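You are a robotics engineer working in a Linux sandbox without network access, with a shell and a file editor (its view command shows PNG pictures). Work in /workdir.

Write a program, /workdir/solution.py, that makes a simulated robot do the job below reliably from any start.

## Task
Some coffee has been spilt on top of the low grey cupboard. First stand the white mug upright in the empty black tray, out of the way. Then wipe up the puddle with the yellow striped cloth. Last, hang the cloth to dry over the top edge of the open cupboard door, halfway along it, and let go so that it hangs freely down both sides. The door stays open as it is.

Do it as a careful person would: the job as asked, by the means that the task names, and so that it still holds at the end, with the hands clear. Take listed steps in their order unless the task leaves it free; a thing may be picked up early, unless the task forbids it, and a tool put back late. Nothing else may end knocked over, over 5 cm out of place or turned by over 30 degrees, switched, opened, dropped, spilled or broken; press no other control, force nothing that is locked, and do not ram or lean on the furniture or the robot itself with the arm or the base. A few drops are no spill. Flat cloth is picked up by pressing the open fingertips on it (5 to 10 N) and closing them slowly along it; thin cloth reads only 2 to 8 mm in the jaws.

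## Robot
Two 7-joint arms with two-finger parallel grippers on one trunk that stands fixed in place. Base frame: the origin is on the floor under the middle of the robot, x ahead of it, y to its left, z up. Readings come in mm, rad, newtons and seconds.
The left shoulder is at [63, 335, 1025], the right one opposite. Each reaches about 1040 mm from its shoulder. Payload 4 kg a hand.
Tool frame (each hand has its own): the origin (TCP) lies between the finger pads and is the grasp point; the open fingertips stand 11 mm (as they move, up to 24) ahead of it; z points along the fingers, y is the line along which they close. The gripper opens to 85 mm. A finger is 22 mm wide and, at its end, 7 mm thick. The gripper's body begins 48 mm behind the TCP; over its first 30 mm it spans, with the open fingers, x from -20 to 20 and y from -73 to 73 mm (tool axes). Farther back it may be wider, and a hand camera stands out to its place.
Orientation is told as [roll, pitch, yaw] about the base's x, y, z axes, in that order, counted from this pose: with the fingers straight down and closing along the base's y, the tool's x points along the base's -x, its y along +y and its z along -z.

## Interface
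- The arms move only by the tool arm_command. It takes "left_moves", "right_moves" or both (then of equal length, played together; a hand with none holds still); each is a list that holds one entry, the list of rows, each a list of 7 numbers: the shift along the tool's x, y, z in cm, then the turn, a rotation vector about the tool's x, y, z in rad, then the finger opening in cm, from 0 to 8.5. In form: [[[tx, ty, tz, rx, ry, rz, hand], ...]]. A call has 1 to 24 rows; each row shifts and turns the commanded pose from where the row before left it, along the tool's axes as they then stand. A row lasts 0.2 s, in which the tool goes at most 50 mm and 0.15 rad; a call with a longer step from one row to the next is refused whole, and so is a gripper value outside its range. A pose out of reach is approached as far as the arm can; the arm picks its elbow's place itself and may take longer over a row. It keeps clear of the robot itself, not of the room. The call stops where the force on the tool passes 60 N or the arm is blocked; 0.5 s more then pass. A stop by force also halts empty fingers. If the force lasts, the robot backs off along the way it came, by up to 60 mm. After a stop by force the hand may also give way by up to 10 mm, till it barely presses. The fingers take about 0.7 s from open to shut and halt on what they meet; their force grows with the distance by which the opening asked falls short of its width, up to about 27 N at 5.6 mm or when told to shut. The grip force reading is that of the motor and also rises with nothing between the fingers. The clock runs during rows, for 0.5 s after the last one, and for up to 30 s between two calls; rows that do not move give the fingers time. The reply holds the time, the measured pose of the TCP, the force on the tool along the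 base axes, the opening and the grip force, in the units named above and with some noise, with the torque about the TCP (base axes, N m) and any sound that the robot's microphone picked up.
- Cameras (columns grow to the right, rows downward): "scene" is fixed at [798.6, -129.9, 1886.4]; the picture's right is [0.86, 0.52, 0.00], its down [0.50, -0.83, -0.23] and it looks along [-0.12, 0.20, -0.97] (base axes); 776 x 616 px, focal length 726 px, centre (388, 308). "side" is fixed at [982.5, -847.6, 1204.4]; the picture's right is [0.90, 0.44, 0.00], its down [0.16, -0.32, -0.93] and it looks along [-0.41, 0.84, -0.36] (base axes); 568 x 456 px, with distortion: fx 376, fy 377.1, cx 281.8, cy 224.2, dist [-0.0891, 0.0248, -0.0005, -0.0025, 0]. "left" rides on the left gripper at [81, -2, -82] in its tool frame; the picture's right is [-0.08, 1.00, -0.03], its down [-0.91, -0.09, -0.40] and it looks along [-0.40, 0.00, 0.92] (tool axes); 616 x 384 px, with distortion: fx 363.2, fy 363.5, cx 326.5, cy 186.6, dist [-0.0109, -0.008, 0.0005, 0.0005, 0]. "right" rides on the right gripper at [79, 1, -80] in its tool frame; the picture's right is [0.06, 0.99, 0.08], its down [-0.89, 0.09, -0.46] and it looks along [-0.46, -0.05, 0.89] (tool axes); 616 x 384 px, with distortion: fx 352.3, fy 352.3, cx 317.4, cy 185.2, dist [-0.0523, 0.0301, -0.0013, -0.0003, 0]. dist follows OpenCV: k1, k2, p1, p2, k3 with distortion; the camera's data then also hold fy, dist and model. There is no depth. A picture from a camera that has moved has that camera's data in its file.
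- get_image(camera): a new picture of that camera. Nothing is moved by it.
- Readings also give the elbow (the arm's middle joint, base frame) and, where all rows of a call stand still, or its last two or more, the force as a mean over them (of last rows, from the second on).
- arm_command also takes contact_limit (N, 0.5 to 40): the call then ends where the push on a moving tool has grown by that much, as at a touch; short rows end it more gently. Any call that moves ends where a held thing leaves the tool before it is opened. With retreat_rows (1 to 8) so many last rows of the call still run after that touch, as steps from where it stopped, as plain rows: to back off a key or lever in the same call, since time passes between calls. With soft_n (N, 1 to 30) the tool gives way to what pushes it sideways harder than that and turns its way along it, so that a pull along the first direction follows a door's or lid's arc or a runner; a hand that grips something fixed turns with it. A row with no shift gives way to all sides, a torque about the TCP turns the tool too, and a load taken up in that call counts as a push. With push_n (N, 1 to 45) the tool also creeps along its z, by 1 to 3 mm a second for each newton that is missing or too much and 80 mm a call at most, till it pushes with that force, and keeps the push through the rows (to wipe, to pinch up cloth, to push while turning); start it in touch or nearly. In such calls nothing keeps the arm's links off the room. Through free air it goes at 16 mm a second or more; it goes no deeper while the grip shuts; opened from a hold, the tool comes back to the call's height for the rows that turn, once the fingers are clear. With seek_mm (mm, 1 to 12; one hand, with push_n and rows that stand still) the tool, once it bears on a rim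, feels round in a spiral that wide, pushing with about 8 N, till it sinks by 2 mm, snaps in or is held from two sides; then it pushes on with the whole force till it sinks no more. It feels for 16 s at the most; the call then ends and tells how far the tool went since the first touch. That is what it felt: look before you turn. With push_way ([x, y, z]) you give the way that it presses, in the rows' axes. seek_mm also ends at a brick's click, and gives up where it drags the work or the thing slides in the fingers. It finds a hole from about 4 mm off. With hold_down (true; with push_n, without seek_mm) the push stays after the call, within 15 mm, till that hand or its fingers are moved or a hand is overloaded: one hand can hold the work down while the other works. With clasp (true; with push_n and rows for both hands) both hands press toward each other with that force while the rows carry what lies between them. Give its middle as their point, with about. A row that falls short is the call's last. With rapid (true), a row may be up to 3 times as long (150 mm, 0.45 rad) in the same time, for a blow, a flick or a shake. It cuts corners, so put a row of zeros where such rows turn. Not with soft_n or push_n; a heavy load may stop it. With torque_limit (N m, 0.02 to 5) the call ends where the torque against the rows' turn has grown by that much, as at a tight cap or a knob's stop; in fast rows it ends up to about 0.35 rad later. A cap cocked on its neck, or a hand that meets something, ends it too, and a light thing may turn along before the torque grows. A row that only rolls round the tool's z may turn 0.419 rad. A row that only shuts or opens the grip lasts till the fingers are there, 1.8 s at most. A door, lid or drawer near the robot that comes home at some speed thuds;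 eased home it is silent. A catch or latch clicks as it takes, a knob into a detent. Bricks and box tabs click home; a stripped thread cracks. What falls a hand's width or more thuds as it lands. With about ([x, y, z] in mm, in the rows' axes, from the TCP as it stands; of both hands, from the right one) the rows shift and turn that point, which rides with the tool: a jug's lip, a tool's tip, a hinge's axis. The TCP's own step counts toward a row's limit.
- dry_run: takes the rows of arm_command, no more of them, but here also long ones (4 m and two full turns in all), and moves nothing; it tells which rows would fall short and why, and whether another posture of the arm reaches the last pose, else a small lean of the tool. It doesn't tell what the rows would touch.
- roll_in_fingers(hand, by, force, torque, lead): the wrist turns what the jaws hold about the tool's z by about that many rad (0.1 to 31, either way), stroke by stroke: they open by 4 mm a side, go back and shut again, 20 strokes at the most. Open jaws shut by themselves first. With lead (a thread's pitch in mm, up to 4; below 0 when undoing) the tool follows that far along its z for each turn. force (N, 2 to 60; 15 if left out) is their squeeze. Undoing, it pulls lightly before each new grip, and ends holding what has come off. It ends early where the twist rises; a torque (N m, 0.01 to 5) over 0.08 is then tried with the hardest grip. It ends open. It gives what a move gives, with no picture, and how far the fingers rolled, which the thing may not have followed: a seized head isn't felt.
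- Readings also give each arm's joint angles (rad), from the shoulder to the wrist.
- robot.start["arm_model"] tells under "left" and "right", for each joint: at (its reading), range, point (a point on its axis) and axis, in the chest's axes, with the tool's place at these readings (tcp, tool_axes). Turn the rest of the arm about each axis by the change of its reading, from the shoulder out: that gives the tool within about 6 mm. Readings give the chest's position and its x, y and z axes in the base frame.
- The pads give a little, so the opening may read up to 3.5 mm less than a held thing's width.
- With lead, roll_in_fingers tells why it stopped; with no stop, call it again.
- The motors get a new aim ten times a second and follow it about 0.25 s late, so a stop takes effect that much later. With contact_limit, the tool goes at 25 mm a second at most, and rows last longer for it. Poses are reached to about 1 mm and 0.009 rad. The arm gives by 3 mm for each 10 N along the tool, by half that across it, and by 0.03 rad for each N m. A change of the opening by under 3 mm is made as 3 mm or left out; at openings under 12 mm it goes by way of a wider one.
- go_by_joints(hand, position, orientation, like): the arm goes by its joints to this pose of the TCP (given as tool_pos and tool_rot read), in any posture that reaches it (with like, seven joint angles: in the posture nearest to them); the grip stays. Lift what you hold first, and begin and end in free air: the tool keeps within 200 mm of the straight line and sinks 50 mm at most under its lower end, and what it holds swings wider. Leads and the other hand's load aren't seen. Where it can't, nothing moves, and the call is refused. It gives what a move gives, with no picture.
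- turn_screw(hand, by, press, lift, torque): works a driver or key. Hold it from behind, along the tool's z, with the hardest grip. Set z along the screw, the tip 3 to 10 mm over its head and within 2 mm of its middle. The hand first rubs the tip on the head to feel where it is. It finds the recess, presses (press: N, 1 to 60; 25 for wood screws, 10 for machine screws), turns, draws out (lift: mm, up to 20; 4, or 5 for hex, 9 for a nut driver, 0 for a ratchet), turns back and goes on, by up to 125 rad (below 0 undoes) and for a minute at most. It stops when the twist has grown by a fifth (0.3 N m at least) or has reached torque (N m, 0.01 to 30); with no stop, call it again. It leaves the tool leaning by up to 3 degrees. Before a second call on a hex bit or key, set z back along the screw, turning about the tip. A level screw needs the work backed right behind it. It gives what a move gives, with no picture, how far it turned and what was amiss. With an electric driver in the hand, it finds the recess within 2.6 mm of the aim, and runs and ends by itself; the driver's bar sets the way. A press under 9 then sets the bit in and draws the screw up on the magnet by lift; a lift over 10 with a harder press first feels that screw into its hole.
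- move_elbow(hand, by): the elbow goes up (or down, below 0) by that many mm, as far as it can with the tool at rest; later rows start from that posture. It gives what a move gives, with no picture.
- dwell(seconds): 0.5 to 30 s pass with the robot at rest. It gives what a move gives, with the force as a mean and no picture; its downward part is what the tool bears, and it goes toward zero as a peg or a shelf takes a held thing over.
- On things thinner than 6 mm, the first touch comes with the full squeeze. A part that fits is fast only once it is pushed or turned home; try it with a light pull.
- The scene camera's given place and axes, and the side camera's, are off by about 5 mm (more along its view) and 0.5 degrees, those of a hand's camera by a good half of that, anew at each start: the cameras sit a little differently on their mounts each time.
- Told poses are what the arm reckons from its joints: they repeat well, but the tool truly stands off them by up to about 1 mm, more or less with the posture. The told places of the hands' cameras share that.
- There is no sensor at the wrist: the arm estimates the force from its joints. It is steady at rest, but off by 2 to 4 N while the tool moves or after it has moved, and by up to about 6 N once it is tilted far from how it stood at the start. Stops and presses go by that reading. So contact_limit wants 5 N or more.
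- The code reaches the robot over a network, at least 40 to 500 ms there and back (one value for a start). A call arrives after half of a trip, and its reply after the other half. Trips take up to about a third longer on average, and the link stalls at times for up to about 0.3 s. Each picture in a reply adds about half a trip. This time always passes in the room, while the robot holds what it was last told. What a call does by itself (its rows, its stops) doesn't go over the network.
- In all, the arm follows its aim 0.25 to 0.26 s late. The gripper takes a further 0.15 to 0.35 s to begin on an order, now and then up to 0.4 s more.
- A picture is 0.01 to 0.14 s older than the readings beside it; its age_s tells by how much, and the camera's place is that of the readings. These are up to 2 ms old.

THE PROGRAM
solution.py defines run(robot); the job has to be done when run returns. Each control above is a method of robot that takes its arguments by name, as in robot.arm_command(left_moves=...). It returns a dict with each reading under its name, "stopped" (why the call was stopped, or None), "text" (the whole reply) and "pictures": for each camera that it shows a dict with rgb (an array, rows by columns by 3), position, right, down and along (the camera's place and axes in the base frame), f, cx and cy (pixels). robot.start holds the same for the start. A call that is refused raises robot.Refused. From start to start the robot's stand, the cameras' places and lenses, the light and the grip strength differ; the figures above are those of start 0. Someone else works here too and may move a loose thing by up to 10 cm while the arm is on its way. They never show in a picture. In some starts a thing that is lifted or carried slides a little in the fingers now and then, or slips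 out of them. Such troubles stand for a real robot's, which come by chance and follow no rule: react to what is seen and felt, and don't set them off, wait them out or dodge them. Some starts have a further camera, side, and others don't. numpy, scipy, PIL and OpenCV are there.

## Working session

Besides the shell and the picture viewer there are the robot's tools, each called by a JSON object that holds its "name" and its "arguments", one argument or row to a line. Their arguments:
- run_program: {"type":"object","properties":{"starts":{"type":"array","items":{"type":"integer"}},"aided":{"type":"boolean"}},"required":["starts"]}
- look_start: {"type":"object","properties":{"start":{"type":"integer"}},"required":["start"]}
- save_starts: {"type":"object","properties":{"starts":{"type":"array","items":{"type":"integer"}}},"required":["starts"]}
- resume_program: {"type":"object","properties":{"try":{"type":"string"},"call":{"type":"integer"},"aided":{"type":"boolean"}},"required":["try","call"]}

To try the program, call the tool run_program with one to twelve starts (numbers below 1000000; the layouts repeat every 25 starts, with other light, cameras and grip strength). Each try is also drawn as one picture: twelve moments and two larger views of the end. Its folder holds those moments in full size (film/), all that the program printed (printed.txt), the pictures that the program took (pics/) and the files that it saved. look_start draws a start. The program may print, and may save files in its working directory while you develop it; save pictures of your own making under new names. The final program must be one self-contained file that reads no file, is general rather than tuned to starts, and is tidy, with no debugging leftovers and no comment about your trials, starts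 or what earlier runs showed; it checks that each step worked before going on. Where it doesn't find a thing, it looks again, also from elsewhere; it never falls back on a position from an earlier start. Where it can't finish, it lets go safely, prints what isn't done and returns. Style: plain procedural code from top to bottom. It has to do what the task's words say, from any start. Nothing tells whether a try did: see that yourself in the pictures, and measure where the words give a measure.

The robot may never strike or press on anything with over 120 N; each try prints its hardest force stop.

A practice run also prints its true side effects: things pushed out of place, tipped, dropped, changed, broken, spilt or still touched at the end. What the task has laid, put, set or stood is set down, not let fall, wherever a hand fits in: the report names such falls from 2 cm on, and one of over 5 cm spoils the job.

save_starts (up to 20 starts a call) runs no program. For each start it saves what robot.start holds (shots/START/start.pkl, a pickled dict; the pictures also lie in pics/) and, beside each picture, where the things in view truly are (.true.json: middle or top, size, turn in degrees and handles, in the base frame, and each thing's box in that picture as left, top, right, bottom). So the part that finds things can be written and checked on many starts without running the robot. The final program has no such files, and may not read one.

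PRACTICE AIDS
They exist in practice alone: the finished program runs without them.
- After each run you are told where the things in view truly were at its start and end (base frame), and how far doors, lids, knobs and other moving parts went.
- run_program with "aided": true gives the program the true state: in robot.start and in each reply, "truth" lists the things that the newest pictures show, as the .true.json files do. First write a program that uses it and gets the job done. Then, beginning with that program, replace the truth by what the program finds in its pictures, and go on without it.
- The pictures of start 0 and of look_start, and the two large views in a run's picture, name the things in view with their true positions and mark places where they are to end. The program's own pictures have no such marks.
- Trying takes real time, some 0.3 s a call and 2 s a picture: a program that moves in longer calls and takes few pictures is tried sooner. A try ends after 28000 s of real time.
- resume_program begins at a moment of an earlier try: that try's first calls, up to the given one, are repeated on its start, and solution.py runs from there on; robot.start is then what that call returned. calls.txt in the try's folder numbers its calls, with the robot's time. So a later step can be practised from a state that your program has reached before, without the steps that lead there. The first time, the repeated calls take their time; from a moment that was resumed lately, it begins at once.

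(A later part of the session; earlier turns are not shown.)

```bash
cd /workdir; ./brief.sh 044; cat res.py; ls runs/044_start139/film
```

```text
start126 lifted 0 92.0| 7.0|set down 4.0|L512}|pi 0.00 dz -4.1 2.20 6.6|stain 38.3|stain 0.00|stain 0.00|length 324|dr 0.50 2.20 1.96 [2.21 0.19 -0.70 -2.22]|sv [204 -7.4]|sv [159 -3.3]|parts [[159 -3.3] [204 -2.56]]|
start127 lifted 0 92.5| 6.8|set down 8.0|L508}|pi 0.00 dz -10.8 2.40 17.1|stain 225|stain 0.00|stain 0.00|length 321|dr 0.50 2.40 0.67 [1.93 0.07 -0.35 -2.13]|sv [192 8.8]|sv [153 2.63]|parts [[153 2.63] [192 9.6]]|
start128 lifted 0 92.3| 6.7|set down 10.7|L520}|pi 0.00 dz -7.6 2.60 10.0|stain 115|stain 0.00|stain 0.00|length 321|dr 0.50 2.60 1.98 [1.97 -0.01 -0.41 -1.82]|sv [207 -7.1]|sv [183 4.6]|parts [[183 4.6] [204 -6.2]]|
start132 lifted 0 91.9| 7.3|set down 7.3|L506}|pi 0.00 dz -4.0 2.00 22.4|stain 75.0|stain 0.00|stain 0.00|length 324|dr 0.39 2.00 0.52 [2.35 0.28 -0.69 -2.14]|sv [192 13.2]|sv [201 8.0]|parts [[201 8.0] [192 13.4]]|
start133 lifted 0 91.2| 7.2|set down 3.8|L502}|pi 0.00 dz -8.2 2.10 55.0|stain 162|stain 0.00|stain 0.00|length 323|dr 0.50 2.10 1.35 [2.21 0.11 -0.70 -1.93]|sv [162 5.4]|sv [162 -0.10]|parts [[162 -0.10] [159 5.2]]|
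start134 lifted 0 92.6| 7.5|set down 3.9|L514}|cloth moved? 11 0|pi 0.00 dz -5.4 2.00 31.7|stain 221|stain 0.00|stain 0.00|length 308|dr 0.50 2.00 2.47 [2.17 0.14 -0.62 -1.86]|sv [180 6.3]|sv [162 9.3]|parts [[162 9.3] [180 9.4]]|
start136 lifted 0 91.1| 7.1|set down 4.2|L506}|pi 0.00 dz -4.4 2.40 7.4|stain 76.2|stain 0.00|stain 0.00|length 322|dr 0.50 2.40 1.25 [2.14 0.12 -0.62 -1.98]|sv [225 1.31]|sv [165 9.6]|parts [[165 9.6] [228 4.6]]|
start139 lifted 0 91.2| 8.0|set down 3.7|L514}|pi 0.00 dz -6.8 2.30 9.1|stain 133|stain 0.00|stain 0.00|length 313|dr 0.50 2.30 0.62 [1.90 -0.38 0.66 1.54]|sv [192 -26.0]|sv [159 -33.0]|parts [[159 -33.0] [189 -19.7]]|
start150 lifted 20 84.6| 8.8|set down 3.6|L524}|pi 0.28 dz -10.9 2.30 8.2|stain 163|stain 0.00|stain 0.00|length 322|dr 0.50 2.30 1.38 [1.60 -0.15 0.12 -0.23]|sv [219 9.3]|sv [144 1.13]|parts [[144 1.13] [219 9.9]]|
start157 lifted 0 91.7| 7.4|set down 4.0|L516}|pi 0.00 dz -6.2 2.30 13.1|stain 169|stain 0.00|stain 0.00|length 322|dr 0.42 2.30 1.23 [2.36 0.23 -0.74 -2.14]|sv [219 -3.0]|sv [219 3.2]|parts [[219 3.2] [216 -3.1]]|
from dev import *
import pickle,re
ims=[];labs=[]
for d in sys.argv[1:]:
    st=pickle.load(open(f'runs/{d}/state.pkl','rb')); pud=st['top']['puddle']; n=st['top']['front']['inward']
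    fs=sorted(glob.glob(f'runs/{d}/pics/*.png'))
    use=[fs[i-1:i+1] for i,f in enumerate(fs) if f.endswith('scene.png') and fs[i-1].endswith(st['hand']+'.png') and int(f.split('/')[-1][:3])==int(fs[i-1].split('/')[-1][:3])+1]
    for f in sum(use,[]):
        p=cam.load(f); e=-left_of(n)
        im=cam.ortho(p,pud['middle']-100*e+100*n,e,-n,300,300,200/300)[...,::-1].astype(float)
        im=np.clip(im*150/np.median(im.reshape(-1,3),axis=0),0,255).astype(np.uint8)
        cv2.circle(im,(150,150),int(pud['radius']*1.5),(255,0,0),1)
        ims.append(im); labs.append(d+' '+f.split('/')[-1])
mont(ims,'tmp/m.png',6,300,labs)
00_0s.png
01_17s.png
02_39s.png
03_53s.png
04_74s.png
05_95s.png
06_107s.png
07_140s.png
08_172s.png
09_198s.png
10_236s.png
11_274s.png
```

View /workdir/runs/044_start139/film.png

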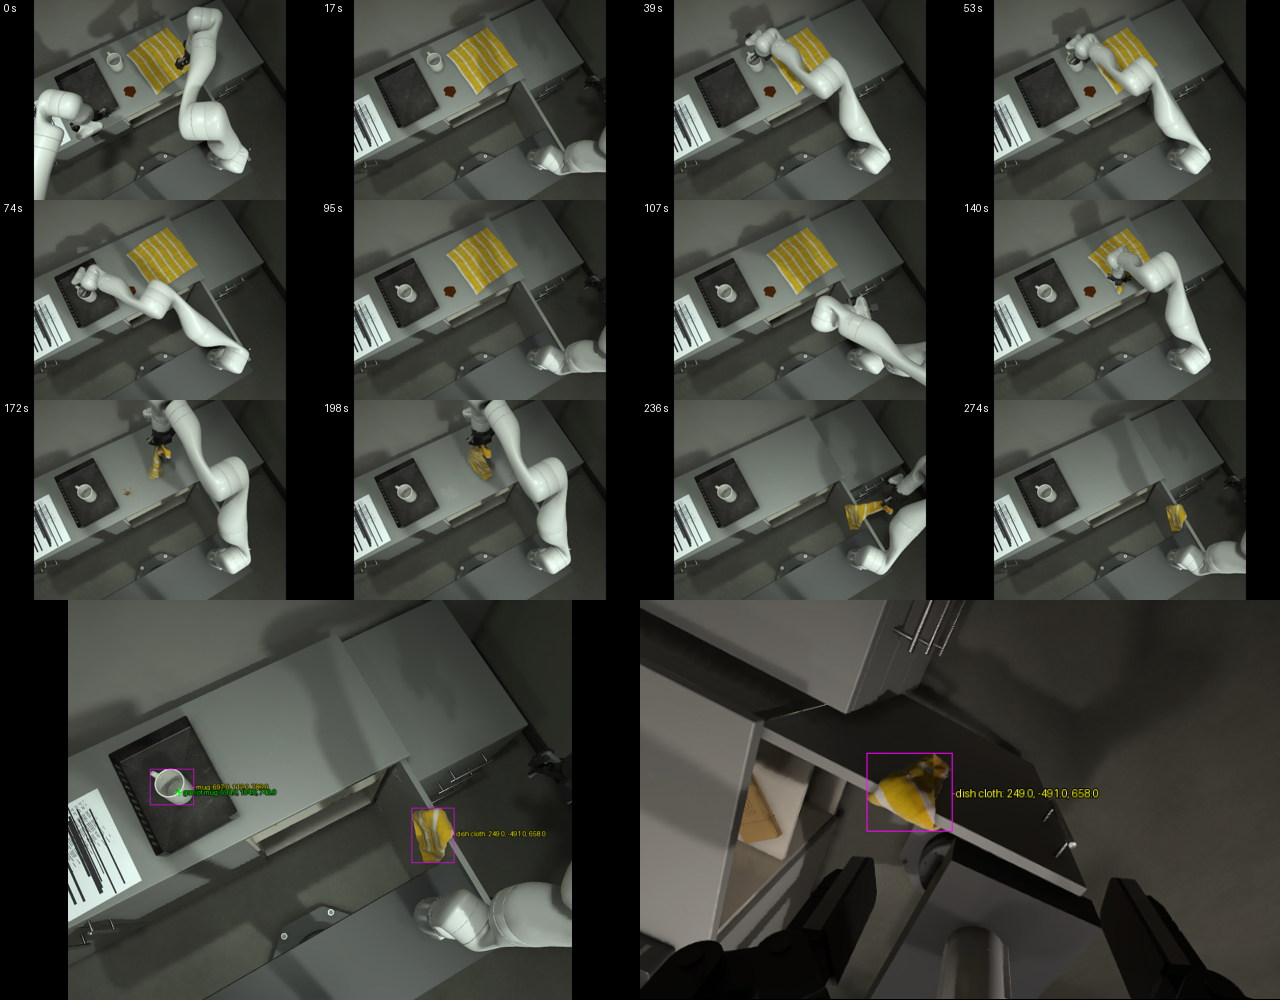

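```bash
cd /workdir && python3 final.py && python3 -c "import solution" && awk 'length>120{print FNR": "$0}' solution.py; grep -o '^def [a-z_]*' solution.py | sort | uniq -d; grep -n 'log(\|keep(\|open(\|pickle\|truth\|print(' solution.py; grep -n '#' solution.py; cp solution.py tmp/final1.py; md5sum solution.py
```

```text
229:    return dict(pic, light=np.log(rgb.mean(2) + 12), white=np.log(soft.min(2) + 9), tint=tint, hidden=hidden,
1197:    print("Not done: " + "; ".join(to_do) if to_do else "All three steps are done.")
21:# The robot's own measures.
28:# Points on the open hand in tool axes, along the edges of its fingers, its body and its camera.
34:# How the mug and the cloth are taken.
38:# The newest readings, the opening last asked of each hand, and each hand camera's seat on its tool.
42:# ---------------------------------------------------------------- geometry
129:# ---------------------------------------------------------------- moving
207:# ---------------------------------------------------------------- cameras
296:# ---------------------------------------------------------------- finding things
653:# ---------------------------------------------------------------- looking round
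706:# ---------------------------------------------------------------- the mug
924:# ---------------------------------------------------------------- the door
945:# ---------------------------------------------------------------- the cloth
1105:    # The cloth hangs on the camera's side of the fingers, and it has to keep off the robot's plate.
1118:    # The hand leans off the door on its way down, as far as the elbow can fold.
1165:# ---------------------------------------------------------------- the job
f6577fad61867019e88f4117ff174ef7  solution.py
```

{"name": "run_program", "arguments": {
  "starts": [15,16,17,18,19,20,21,22,23,138]
}}

```text
start 15: the program ran to its end; ended at 257 s after 87 calls; force stops 0; side effects: none; picture: runs/045_start15/film.png
truly, at the start (base frame, mm): mug middle [629.0, 582.0, 781.0], turned 27.0 degrees; tray top [407.0, 676.0, 736.0], turned -50.0 degrees; dish cloth middle [695.0, 316.0, 733.0], its own corners [[473.0, 305.0, 734.0], [698.0, 102.0, 734.0], [906.0, 324.0, 734.0], [681.0, 527.0, 734.0]], 100% lying open; letter tray middle [407.0, 676.0, 763.0], turned -50.0 degrees
truly, at the end (base frame, mm): mug middle [414.0, 680.0, 785.0], turned 51.0 degrees; tray top [407.0, 676.0, 736.0], turned -50.0 degrees; dish cloth middle [456.0, -138.0, 656.0], its own corners [[422.0, -157.0, 541.0], [452.0, -188.0, 654.0], [461.0, -186.0, 524.0], [472.0, -136.0, 636.0]], 9% lying open; letter tray middle [407.0, 676.0, 763.0], turned -50.0 degrees; smeared printout middle [186.0, 883.0, 733.0], its own corners [[5.0, 863.0, 733.0], [144.0, 706.0, 733.0], [366.0, 903.0, 733.0], [227.0, 1060.0, 733.0]], 100% lying open
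truly, parts that move: right low cupboard door turns from 0 (shut) to 108 (open) degrees: 101.4 at the start, 101.4 to 101.4 on the way, 101.4 at the end
All three steps are done.

start 16: the program ran to its end; ended at 269 s after 86 calls; force stops 0; side effects: none; picture: runs/045_start16/film.png
truly, at the start (base frame, mm): mug middle [566.0, 616.0, 769.0], turned 58.0 degrees; tray top [339.0, 695.0, 726.0], turned -45.0 degrees; dish cloth middle [653.0, 358.0, 722.0], its own corners [[433.0, 330.0, 723.0], [673.0, 145.0, 723.0], [863.0, 382.0, 723.0], [623.0, 567.0, 723.0]], 100% lying open; letter tray middle [339.0, 695.0, 754.0], turned -45.0 degrees
truly, at the end (base frame, mm): mug middle [332.0, 716.0, 773.0], turned 89.0 degrees; tray top [340.0, 696.0, 726.0], turned -45.0 degrees; dish cloth middle [439.0, -100.0, 646.0], its own corners [[387.0, -117.0, 515.0], [459.0, -162.0, 650.0], [432.0, -162.0, 522.0], [438.0, -121.0, 642.0]], 13% lying open; letter tray middle [340.0, 696.0, 754.0], turned -45.0 degrees; smeared printout middle [102.0, 885.0, 722.0], its own corners [[-76.0, 851.0, 722.0], [74.0, 705.0, 722.0], [281.0, 918.0, 722.0], [131.0, 1064.0, 722.0]], 100% lying open
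truly, parts that move: right low cupboard door turns from 0 (shut) to 108 (open) degrees: 97.7 at the start, 97.7 to 97.7 on the way, 97.7 at the end
All three steps are done.

start 17: the program ran to its end; ended at 293 s after 98 calls; force stops 0; side effects: none; picture: runs/045_start17/film.png
truly, at the start (base frame, mm): mug middle [607.0, 564.0, 780.0], turned 47.0 degrees; tray top [375.0, 650.0, 738.0], turned -47.0 degrees; dish cloth middle [679.0, 303.0, 735.0], its own corners [[457.0, 282.0, 735.0], [691.0, 90.0, 735.0], [889.0, 321.0, 735.0], [655.0, 513.0, 735.0]], 100% lying open; letter tray middle [375.0, 650.0, 768.0], turned -47.0 degrees; smeared printout middle [144.0, 847.0, 734.0], its own corners [[-35.0, 819.0, 735.0], [110.0, 668.0, 735.0], [324.0, 875.0, 734.0], [178.0, 1026.0, 735.0]], 100% lying open
truly, at the end (base frame, mm): mug middle [378.0, 673.0, 784.0], turned 68.0 degrees; dish cloth middle [406.0, -109.0, 658.0], its own corners [[362.0, -117.0, 530.0], [443.0, -104.0, 657.0], [447.0, -146.0, 536.0], [404.0, -125.0, 635.0]], 9% lying open; letter tray middle [375.0, 650.0, 768.0], turned -47.0 degrees; smeared printout middle [144.0, 847.0, 734.0], its own corners [[-35.0, 819.0, 735.0], [110.0, 668.0, 735.0], [324.0, 875.0, 734.0], [178.0, 1026.0, 735.0]], 100% lying open
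truly, parts that move: right low cupboard door turns from 0 (shut) to 108 (open) degrees: 85.6 at the start, 85.6 to 85.6 on the way, 85.6 at the end
All three steps are done.

start 18: the program ran to its end; ended at 249 s after 86 calls; force stops 0; side effects: none; picture: runs/045_start18/film.png
truly, at the start (base frame, mm): mug middle [537.0, 648.0, 773.0], turned 67.0 degrees; tray top [297.0, 721.0, 726.0], turned -39.0 degrees; dish cloth middle [644.0, 418.0, 723.0], its own corners [[428.0, 367.0, 723.0], [685.0, 208.0, 723.0], [850.0, 464.0, 723.0], [592.0, 623.0, 723.0]], 100% lying open; letter tray middle [297.0, 721.0, 755.0], turned -39.0 degrees
truly, at the end (base frame, mm): mug middle [277.0, 750.0, 777.0], turned 96.0 degrees; dish cloth middle [477.0, -69.0, 644.0], its own corners [[421.0, -93.0, 536.0], [498.0, -96.0, 626.0], [459.0, -137.0, 518.0], [511.0, -74.0, 621.0]], 13% lying open; letter tray middle [297.0, 721.0, 755.0], turned -39.0 degrees; smeared printout middle [41.0, 885.0, 723.0], its own corners [[-133.0, 833.0, 723.0], [32.0, 703.0, 723.0], [216.0, 936.0, 722.0], [51.0, 1066.0, 723.0]], 100% lying open
truly, parts that move: right low cupboard door turns from 0 (shut) to 108 (open) degrees: 98.3 at the start, 98.3 to 98.3 on the way, 98.3 at the end
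All three steps are done.

start 19: the program ran to its end; ended at 242 s after 87 calls; force stops 0; side effects: none; picture: runs/045_start19/film.png
truly, at the start (base frame, mm): mug middle [482.0, 643.0, 778.0], turned 43.0 degrees; tray top [249.0, 701.0, 737.0], turned -36.0 degrees; dish cloth middle [612.0, 416.0, 734.0], its own corners [[398.0, 355.0, 734.0], [664.0, 209.0, 735.0], [815.0, 473.0, 734.0], [549.0, 618.0, 734.0]], 100% lying open; letter tray middle [249.0, 701.0, 764.0], turned -36.0 degrees
truly, at the end (base frame, mm): mug middle [241.0, 717.0, 781.0], turned 70.0 degrees; tray top [249.0, 701.0, 737.0], turned -36.0 degrees; dish cloth middle [497.0, -86.0, 654.0], its own corners [[461.0, -102.0, 527.0], [527.0, -115.0, 659.0], [520.0, -68.0, 517.0], [520.0, -132.0, 639.0]], 7% lying open; letter tray middle [249.0, 701.0, 764.0], turned -36.0 degrees; smeared printout middle [-15.0, 851.0, 734.0], its own corners [[-186.0, 791.0, 734.0], [-14.0, 669.0, 734.0], [157.0, 912.0, 734.0], [-15.0, 1033.0, 734.0]], 100% lying open
truly, parts that move: right low cupboard door turns from 0 (shut) to 108 (open) degrees: 104.2 at the start, 104.2 to 104.2 on the way, 104.2 at the end
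All three steps are done.

start 20: the program ran to its end; ended at 242 s after 95 calls; force stops 0; side effects: none; picture: runs/045_start20/film.png
truly, at the start (base frame, mm): mug middle [1018.0, 167.0, 768.0], turned 5.0 degrees; tray top [917.0, 382.0, 725.0], turned -86.0 degrees; dish cloth middle [933.0, -78.0, 722.0], its own corners [[748.0, 45.0, 722.0], [808.0, -252.0, 722.0], [1107.0, -197.0, 722.0], [1047.0, 99.0, 722.0]], 100% lying open; letter tray middle [917.0, 382.0, 756.0], turned -86.0 degrees
truly, at the end (base frame, mm): mug middle [924.0, 393.0, 772.0], turned 13.0 degrees; tray top [917.0, 382.0, 725.0], turned -86.0 degrees; dish cloth middle [453.0, -328.0, 637.0], its own corners [[424.0, -313.0, 518.0], [440.0, -369.0, 639.0], [437.0, -344.0, 521.0], [412.0, -343.0, 601.0]], 10% lying open
truly, parts that move: right low cupboard door turns from 0 (shut) to 108 (open) degrees: 105 at the start, 105 to 105 on the way, 105 at the end
All three steps are done.

start 21: the program ran to its end; ended at 255 s after 86 calls; force stops 0; side effects: none; picture: runs/045_start21/film.png
truly, at the start (base frame, mm): mug middle [616.0, 579.0, 782.0], turned 42.0 degrees; tray top [400.0, 669.0, 740.0], turned -48.0 degrees; dish cloth middle [697.0, 316.0, 736.0], its own corners [[475.0, 300.0, 737.0], [705.0, 103.0, 737.0], [907.0, 330.0, 737.0], [678.0, 527.0, 737.0]], 100% lying open; letter tray middle [400.0, 669.0, 771.0], turned -48.0 degrees
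truly, at the end (base frame, mm): mug middle [404.0, 691.0, 787.0], turned 63.0 degrees; dish cloth middle [439.0, -120.0, 660.0], its own corners [[391.0, -137.0, 535.0], [465.0, -145.0, 662.0], [447.0, -131.0, 534.0], [453.0, -158.0, 648.0]], 9% lying open; letter tray middle [400.0, 669.0, 771.0], turned -48.0 degrees; smeared printout middle [174.0, 871.0, 736.0], its own corners [[-7.0, 847.0, 736.0], [136.0, 693.0, 736.0], [354.0, 895.0, 736.0], [211.0, 1049.0, 736.0]], 100% lying open
truly, parts that move: right low cupboard door turns from 0 (shut) to 108 (open) degrees: 93.4 at the start, 93.4 to 93.4 on the way, 93.4 at the end
All three steps are done.

start 22: the program ran to its end; ended at 246 s after 87 calls; force stops 0; side effects: none; picture: runs/045_start22/film.png
truly, at the start (base frame, mm): mug middle [527.0, 648.0, 769.0], turned 61.0 degrees; tray top [283.0, 697.0, 728.0], turned -38.0 degrees; dish cloth middle [635.0, 400.0, 725.0], its own corners [[420.0, 346.0, 725.0], [680.0, 191.0, 725.0], [840.0, 450.0, 725.0], [580.0, 604.0, 725.0]], 100% lying open; letter tray middle [283.0, 697.0, 755.0], turned -38.0 degrees
truly, at the end (base frame, mm): mug middle [276.0, 711.0, 772.0], turned 92.0 degrees; tray top [283.0, 697.0, 728.0], turned -38.0 degrees; dish cloth middle [457.0, -98.0, 644.0], its own corners [[430.0, -85.0, 525.0], [461.0, -109.0, 618.0], [514.0, -82.0, 513.0], [479.0, -85.0, 609.0]], 12% lying open; letter tray middle [283.0, 697.0, 755.0], turned -38.0 degrees; smeared printout middle [24.0, 856.0, 724.0], its own corners [[-149.0, 801.0, 725.0], [18.0, 674.0, 725.0], [198.0, 911.0, 724.0], [30.0, 1038.0, 724.0]], 100% lying open
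truly, parts that move: right low cupboard door turns from 0 (shut) to 108 (open) degrees: 96.1 at the start, 96.1 to 96.1 on the way, 96.1 at the end
All three steps are done.

start 23: the program ran to its end; ended at 245 s after 86 calls; force stops 0; side effects: none; picture: runs/045_start23/film.png
truly, at the start (base frame, mm): mug middle [595.0, 642.0, 787.0], turned 27.0 degrees; tray top [357.0, 714.0, 742.0], turned -43.0 degrees; dish cloth middle [685.0, 390.0, 738.0], its own corners [[466.0, 353.0, 738.0], [714.0, 178.0, 739.0], [894.0, 424.0, 738.0], [646.0, 598.0, 738.0]], 100% lying open; letter tray middle [357.0, 714.0, 772.0], turned -43.0 degrees
truly, at the end (base frame, mm): mug middle [362.0, 733.0, 791.0], turned 52.0 degrees; dish cloth middle [483.0, -77.0, 661.0], its own corners [[467.0, -19.0, 526.0], [540.0, -80.0, 676.0], [525.0, -81.0, 543.0], [547.0, -46.0, 652.0]], 11% lying open; letter tray middle [357.0, 714.0, 772.0], turned -43.0 degrees; smeared printout middle [112.0, 893.0, 738.0], its own corners [[-65.0, 852.0, 738.0], [92.0, 712.0, 738.0], [289.0, 934.0, 738.0], [132.0, 1073.0, 738.0]], 100% lying open
truly, parts that move: right low cupboard door turns from 0 (shut) to 108 (open) degrees: 96.6 at the start, 96.6 to 96.6 on the way, 96.6 at the end
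All three steps are done.

start 138: the program ran to its end; ended at 252 s after 85 calls; force stops 0; side effects: none; picture: runs/045_start138/film.png
truly, at the start (base frame, mm): mug middle [1011.0, 166.0, 782.0], turned -9.0 degrees; tray top [893.0, 386.0, 742.0], turned -84.0 degrees; dish cloth middle [928.0, -73.0, 738.0], its own corners [[739.0, 42.0, 739.0], [811.0, -252.0, 739.0], [1108.0, -185.0, 739.0], [1035.0, 109.0, 739.0]], 100% lying open; letter tray middle [893.0, 386.0, 771.0], turned -84.0 degrees
truly, at the end (base frame, mm): mug middle [897.0, 396.0, 786.0], turned 8.0 degrees; tray top [893.0, 386.0, 742.0], turned -84.0 degrees; dish cloth middle [462.0, -222.0, 663.0], its own corners [[410.0, -191.0, 542.0], [441.0, -276.0, 670.0], [399.0, -253.0, 548.0], [428.0, -241.0, 656.0]], 14% lying open
truly, parts that move: right low cupboard door turns from 0 (shut) to 108 (open) degrees: 81.7 at the start, 81.7 to 81.7 on the way, 81.7 at the end
All three steps are done.
```

```bash
cd /workdir && md5sum solution.py; python3 - <<'E'
import glob, cv2, numpy as np
from mont import mont
ims=[];labs=[]
g=lambda im:(255*(im/255.)**0.7).astype(np.uint8)
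for s in (15,16,17,18,19,20,21,22,23,138):
    d=f'runs/045_start{s}'
    last=sorted(glob.glob(d+'/film/*.png'))[-1]
    ims.append(g(cv2.imread(last))); labs.append(str(s))
mont(ims,'tmp/m.png',4,440,labs)
ims=[];labs=[]
for s in (15,16,17,18,19,20,21,22,23,138):
    for f in sorted(glob.glob(f'runs/045_start{s}/pics/*.png'))[-2:]:
        ims.append(g(cv2.imread(f))); labs.append(f'{s} {f[-13:-4]}')
mont(ims,'tmp/m2.png',4,380,labs)
E
```

```text
f6577fad61867019e88f4117ff174ef7  solution.py
```

View /workdir/tmp/m.png

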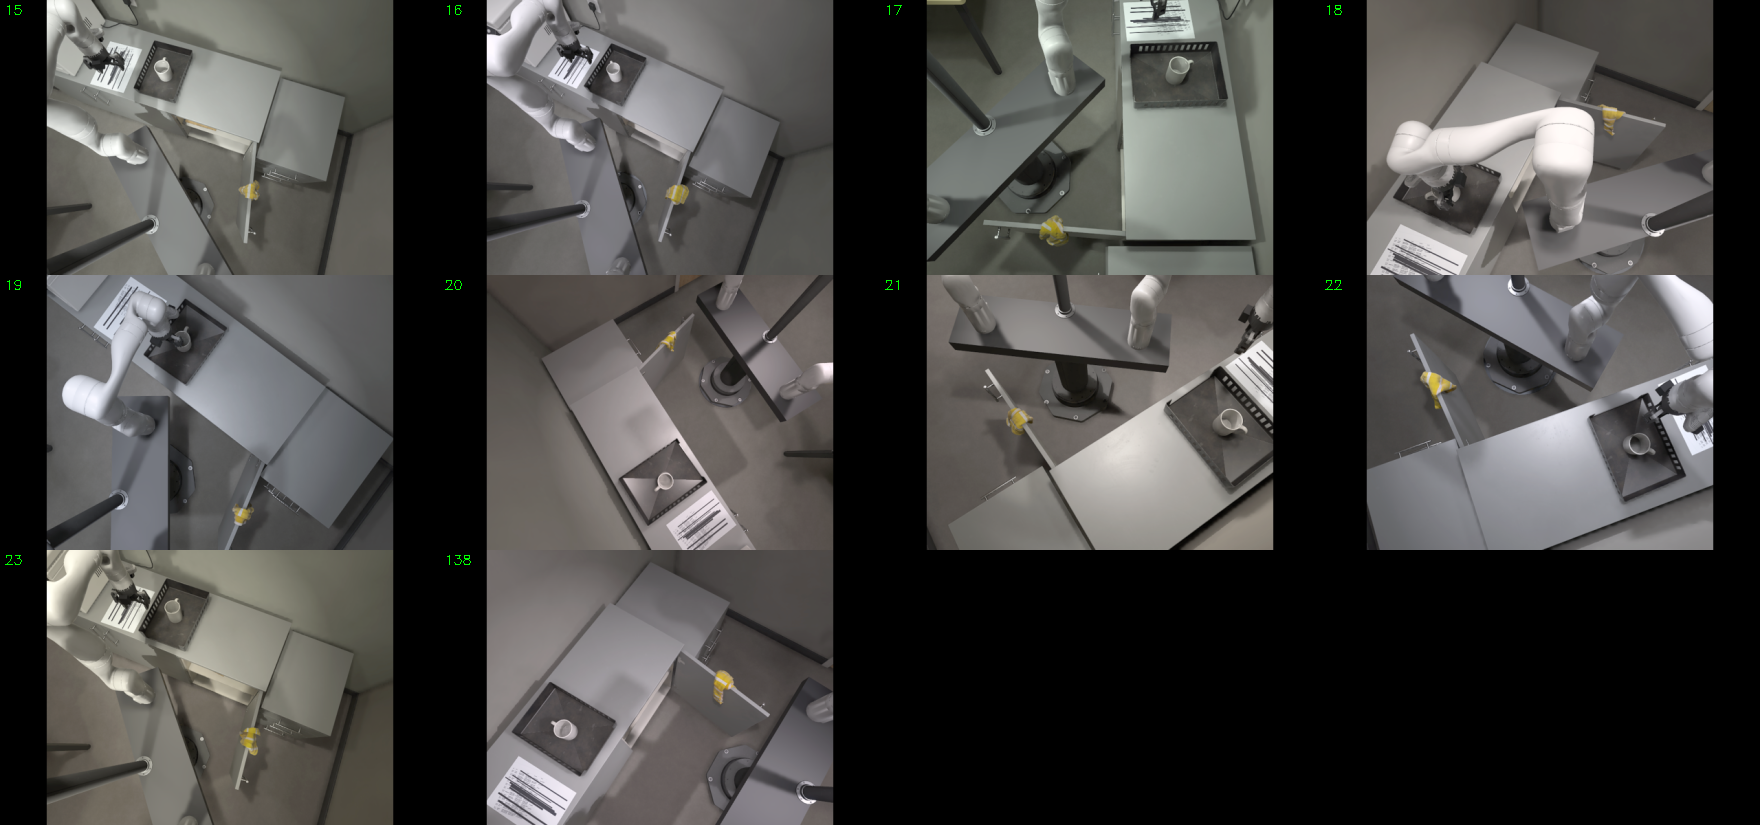

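View /workdir/tmp/m2.png

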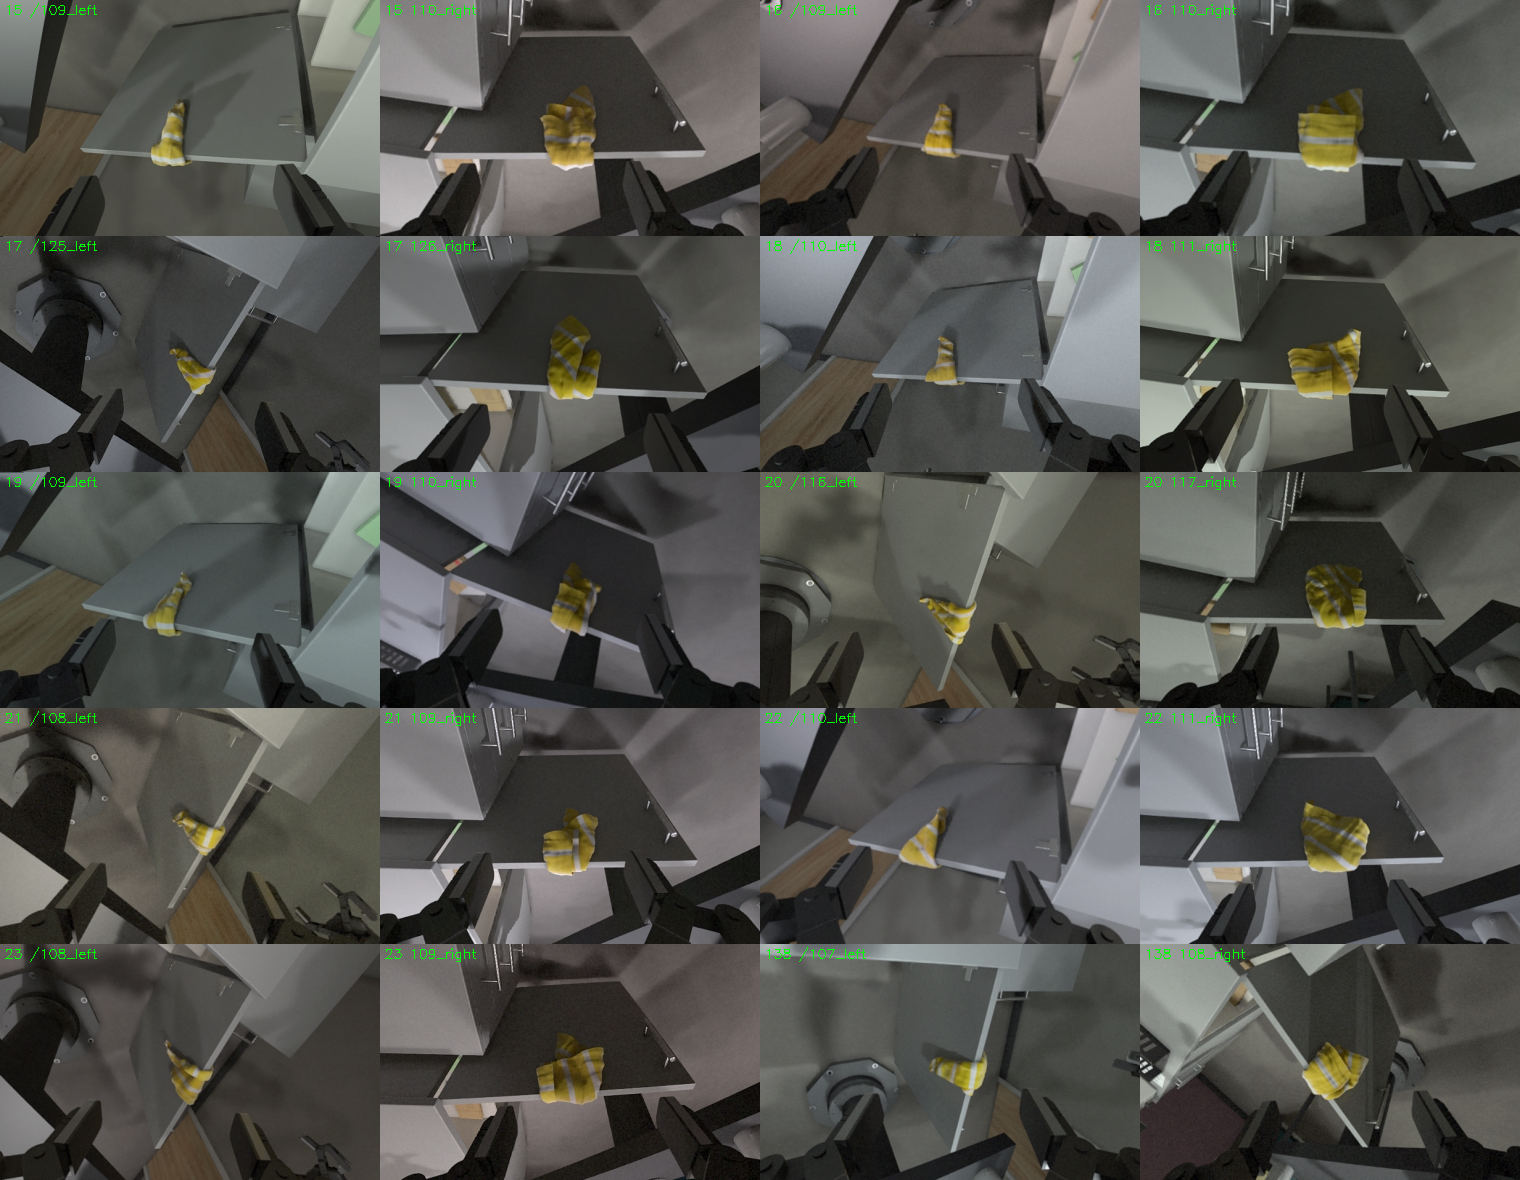

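```bash
cd /workdir && python3 - <<'E'
import numpy as np, glob, cv2
from mont import mont
# reference (run 043): tray, cloth at start, true door middle at 90 deg
t0,c0,m0=273+749j,603+427j,384-10j
al0=np.exp(1j*np.radians(-135)); h0=m0-250*al0
D={15:(407+676j,695+316j,101.4,456-138j,733,541,524),16:(339+695j,653+358j,97.7,439-100j,722,515,522),17:(375+650j,679+303j,85.6,406-109j,735,530,536),
18:(297+721j,644+418j,98.3,477-69j,723,536,518),19:(249+701j,612+416j,104.2,497-86j,734,527,517),20:(917+382j,933-78j,105,453-328j,722,518,521),
21:(400+669j,697+316j,93.4,439-120j,736,535,534),22:(283+697j,635+400j,96.1,457-98j,725,525,513),23:(357+714j,685+390j,96.6,483-77j,738,526,543),138:(893+386j,928-73j,81.7,462-222j,738,542,548)}
for s,(t,c,a,e,z,z1,z2) in D.items():
    r=(c-t)/(c0-t0); r/=abs(r); al=al0*r*np.exp(1j*np.radians(a-90)); m=t+(h0-t0)*r+250*al; d=(e-m)/al
    print(s,'off middle %.0f across %.0f  hangs %d / %d'%(d.real,d.imag,z-27-z1,z-27-z2))
ims=[];labs=[]
for s in D:
    f=[f for f in sorted(glob.glob(f'runs/045_start{s}/pics/*.png'))][-4]
    ims.append((255*(cv2.imread(f)/255.)**0.7).astype(np.uint8)[:300,:340]); labs.append(f'{s} {f[-12:-4]}')
mont(ims,'tmp/m.png',5,300,labs)
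E
```

```text
15 off middle 10 across 5  hangs 165 / 182
16 off middle 6 across 6  hangs 180 / 173
17 off middle 12 across 2  hangs 178 / 172
18 off middle 14 across 8  hangs 160 / 178
19 off middle 9 across 8  hangs 180 / 190
20 off middle 34 across 11  hangs 177 / 174
21 off middle 13 across 4  hangs 174 / 175
22 off middle 32 across 7  hangs 173 / 185
23 off middle 10 across 6  hangs 185 / 168
138 off middle 13 across 2  hangs 169 / 163
```

View /workdir/tmp/m.png

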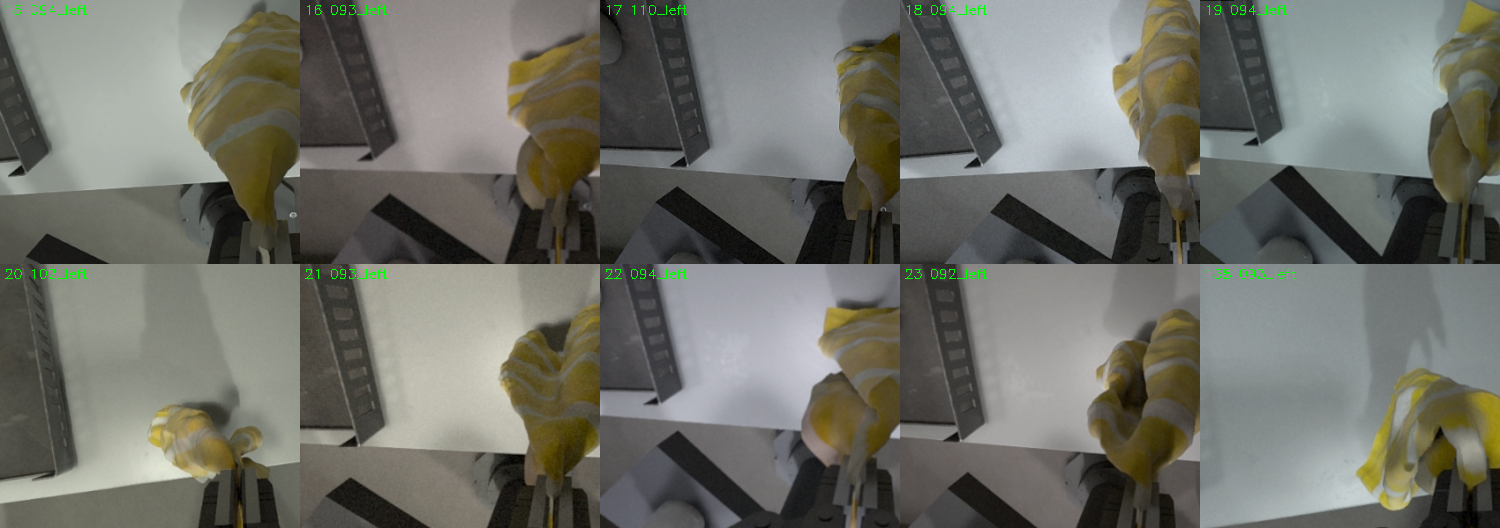

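```bash
cd /workdir && python3 - <<'E'
from ed import *
C.rep('door["middle"] - 28 * hingeward','door["middle"] - 18 * hingeward')
E
python3 final.py && python3 -c "import solution" && diff tmp/final1.py solution.py; cp solution.py tmp/final2.py
```

```text
1106c1106
<     pivot = door["middle"] - 28 * hingeward
---
>     pivot = door["middle"] - 18 * hingeward
```

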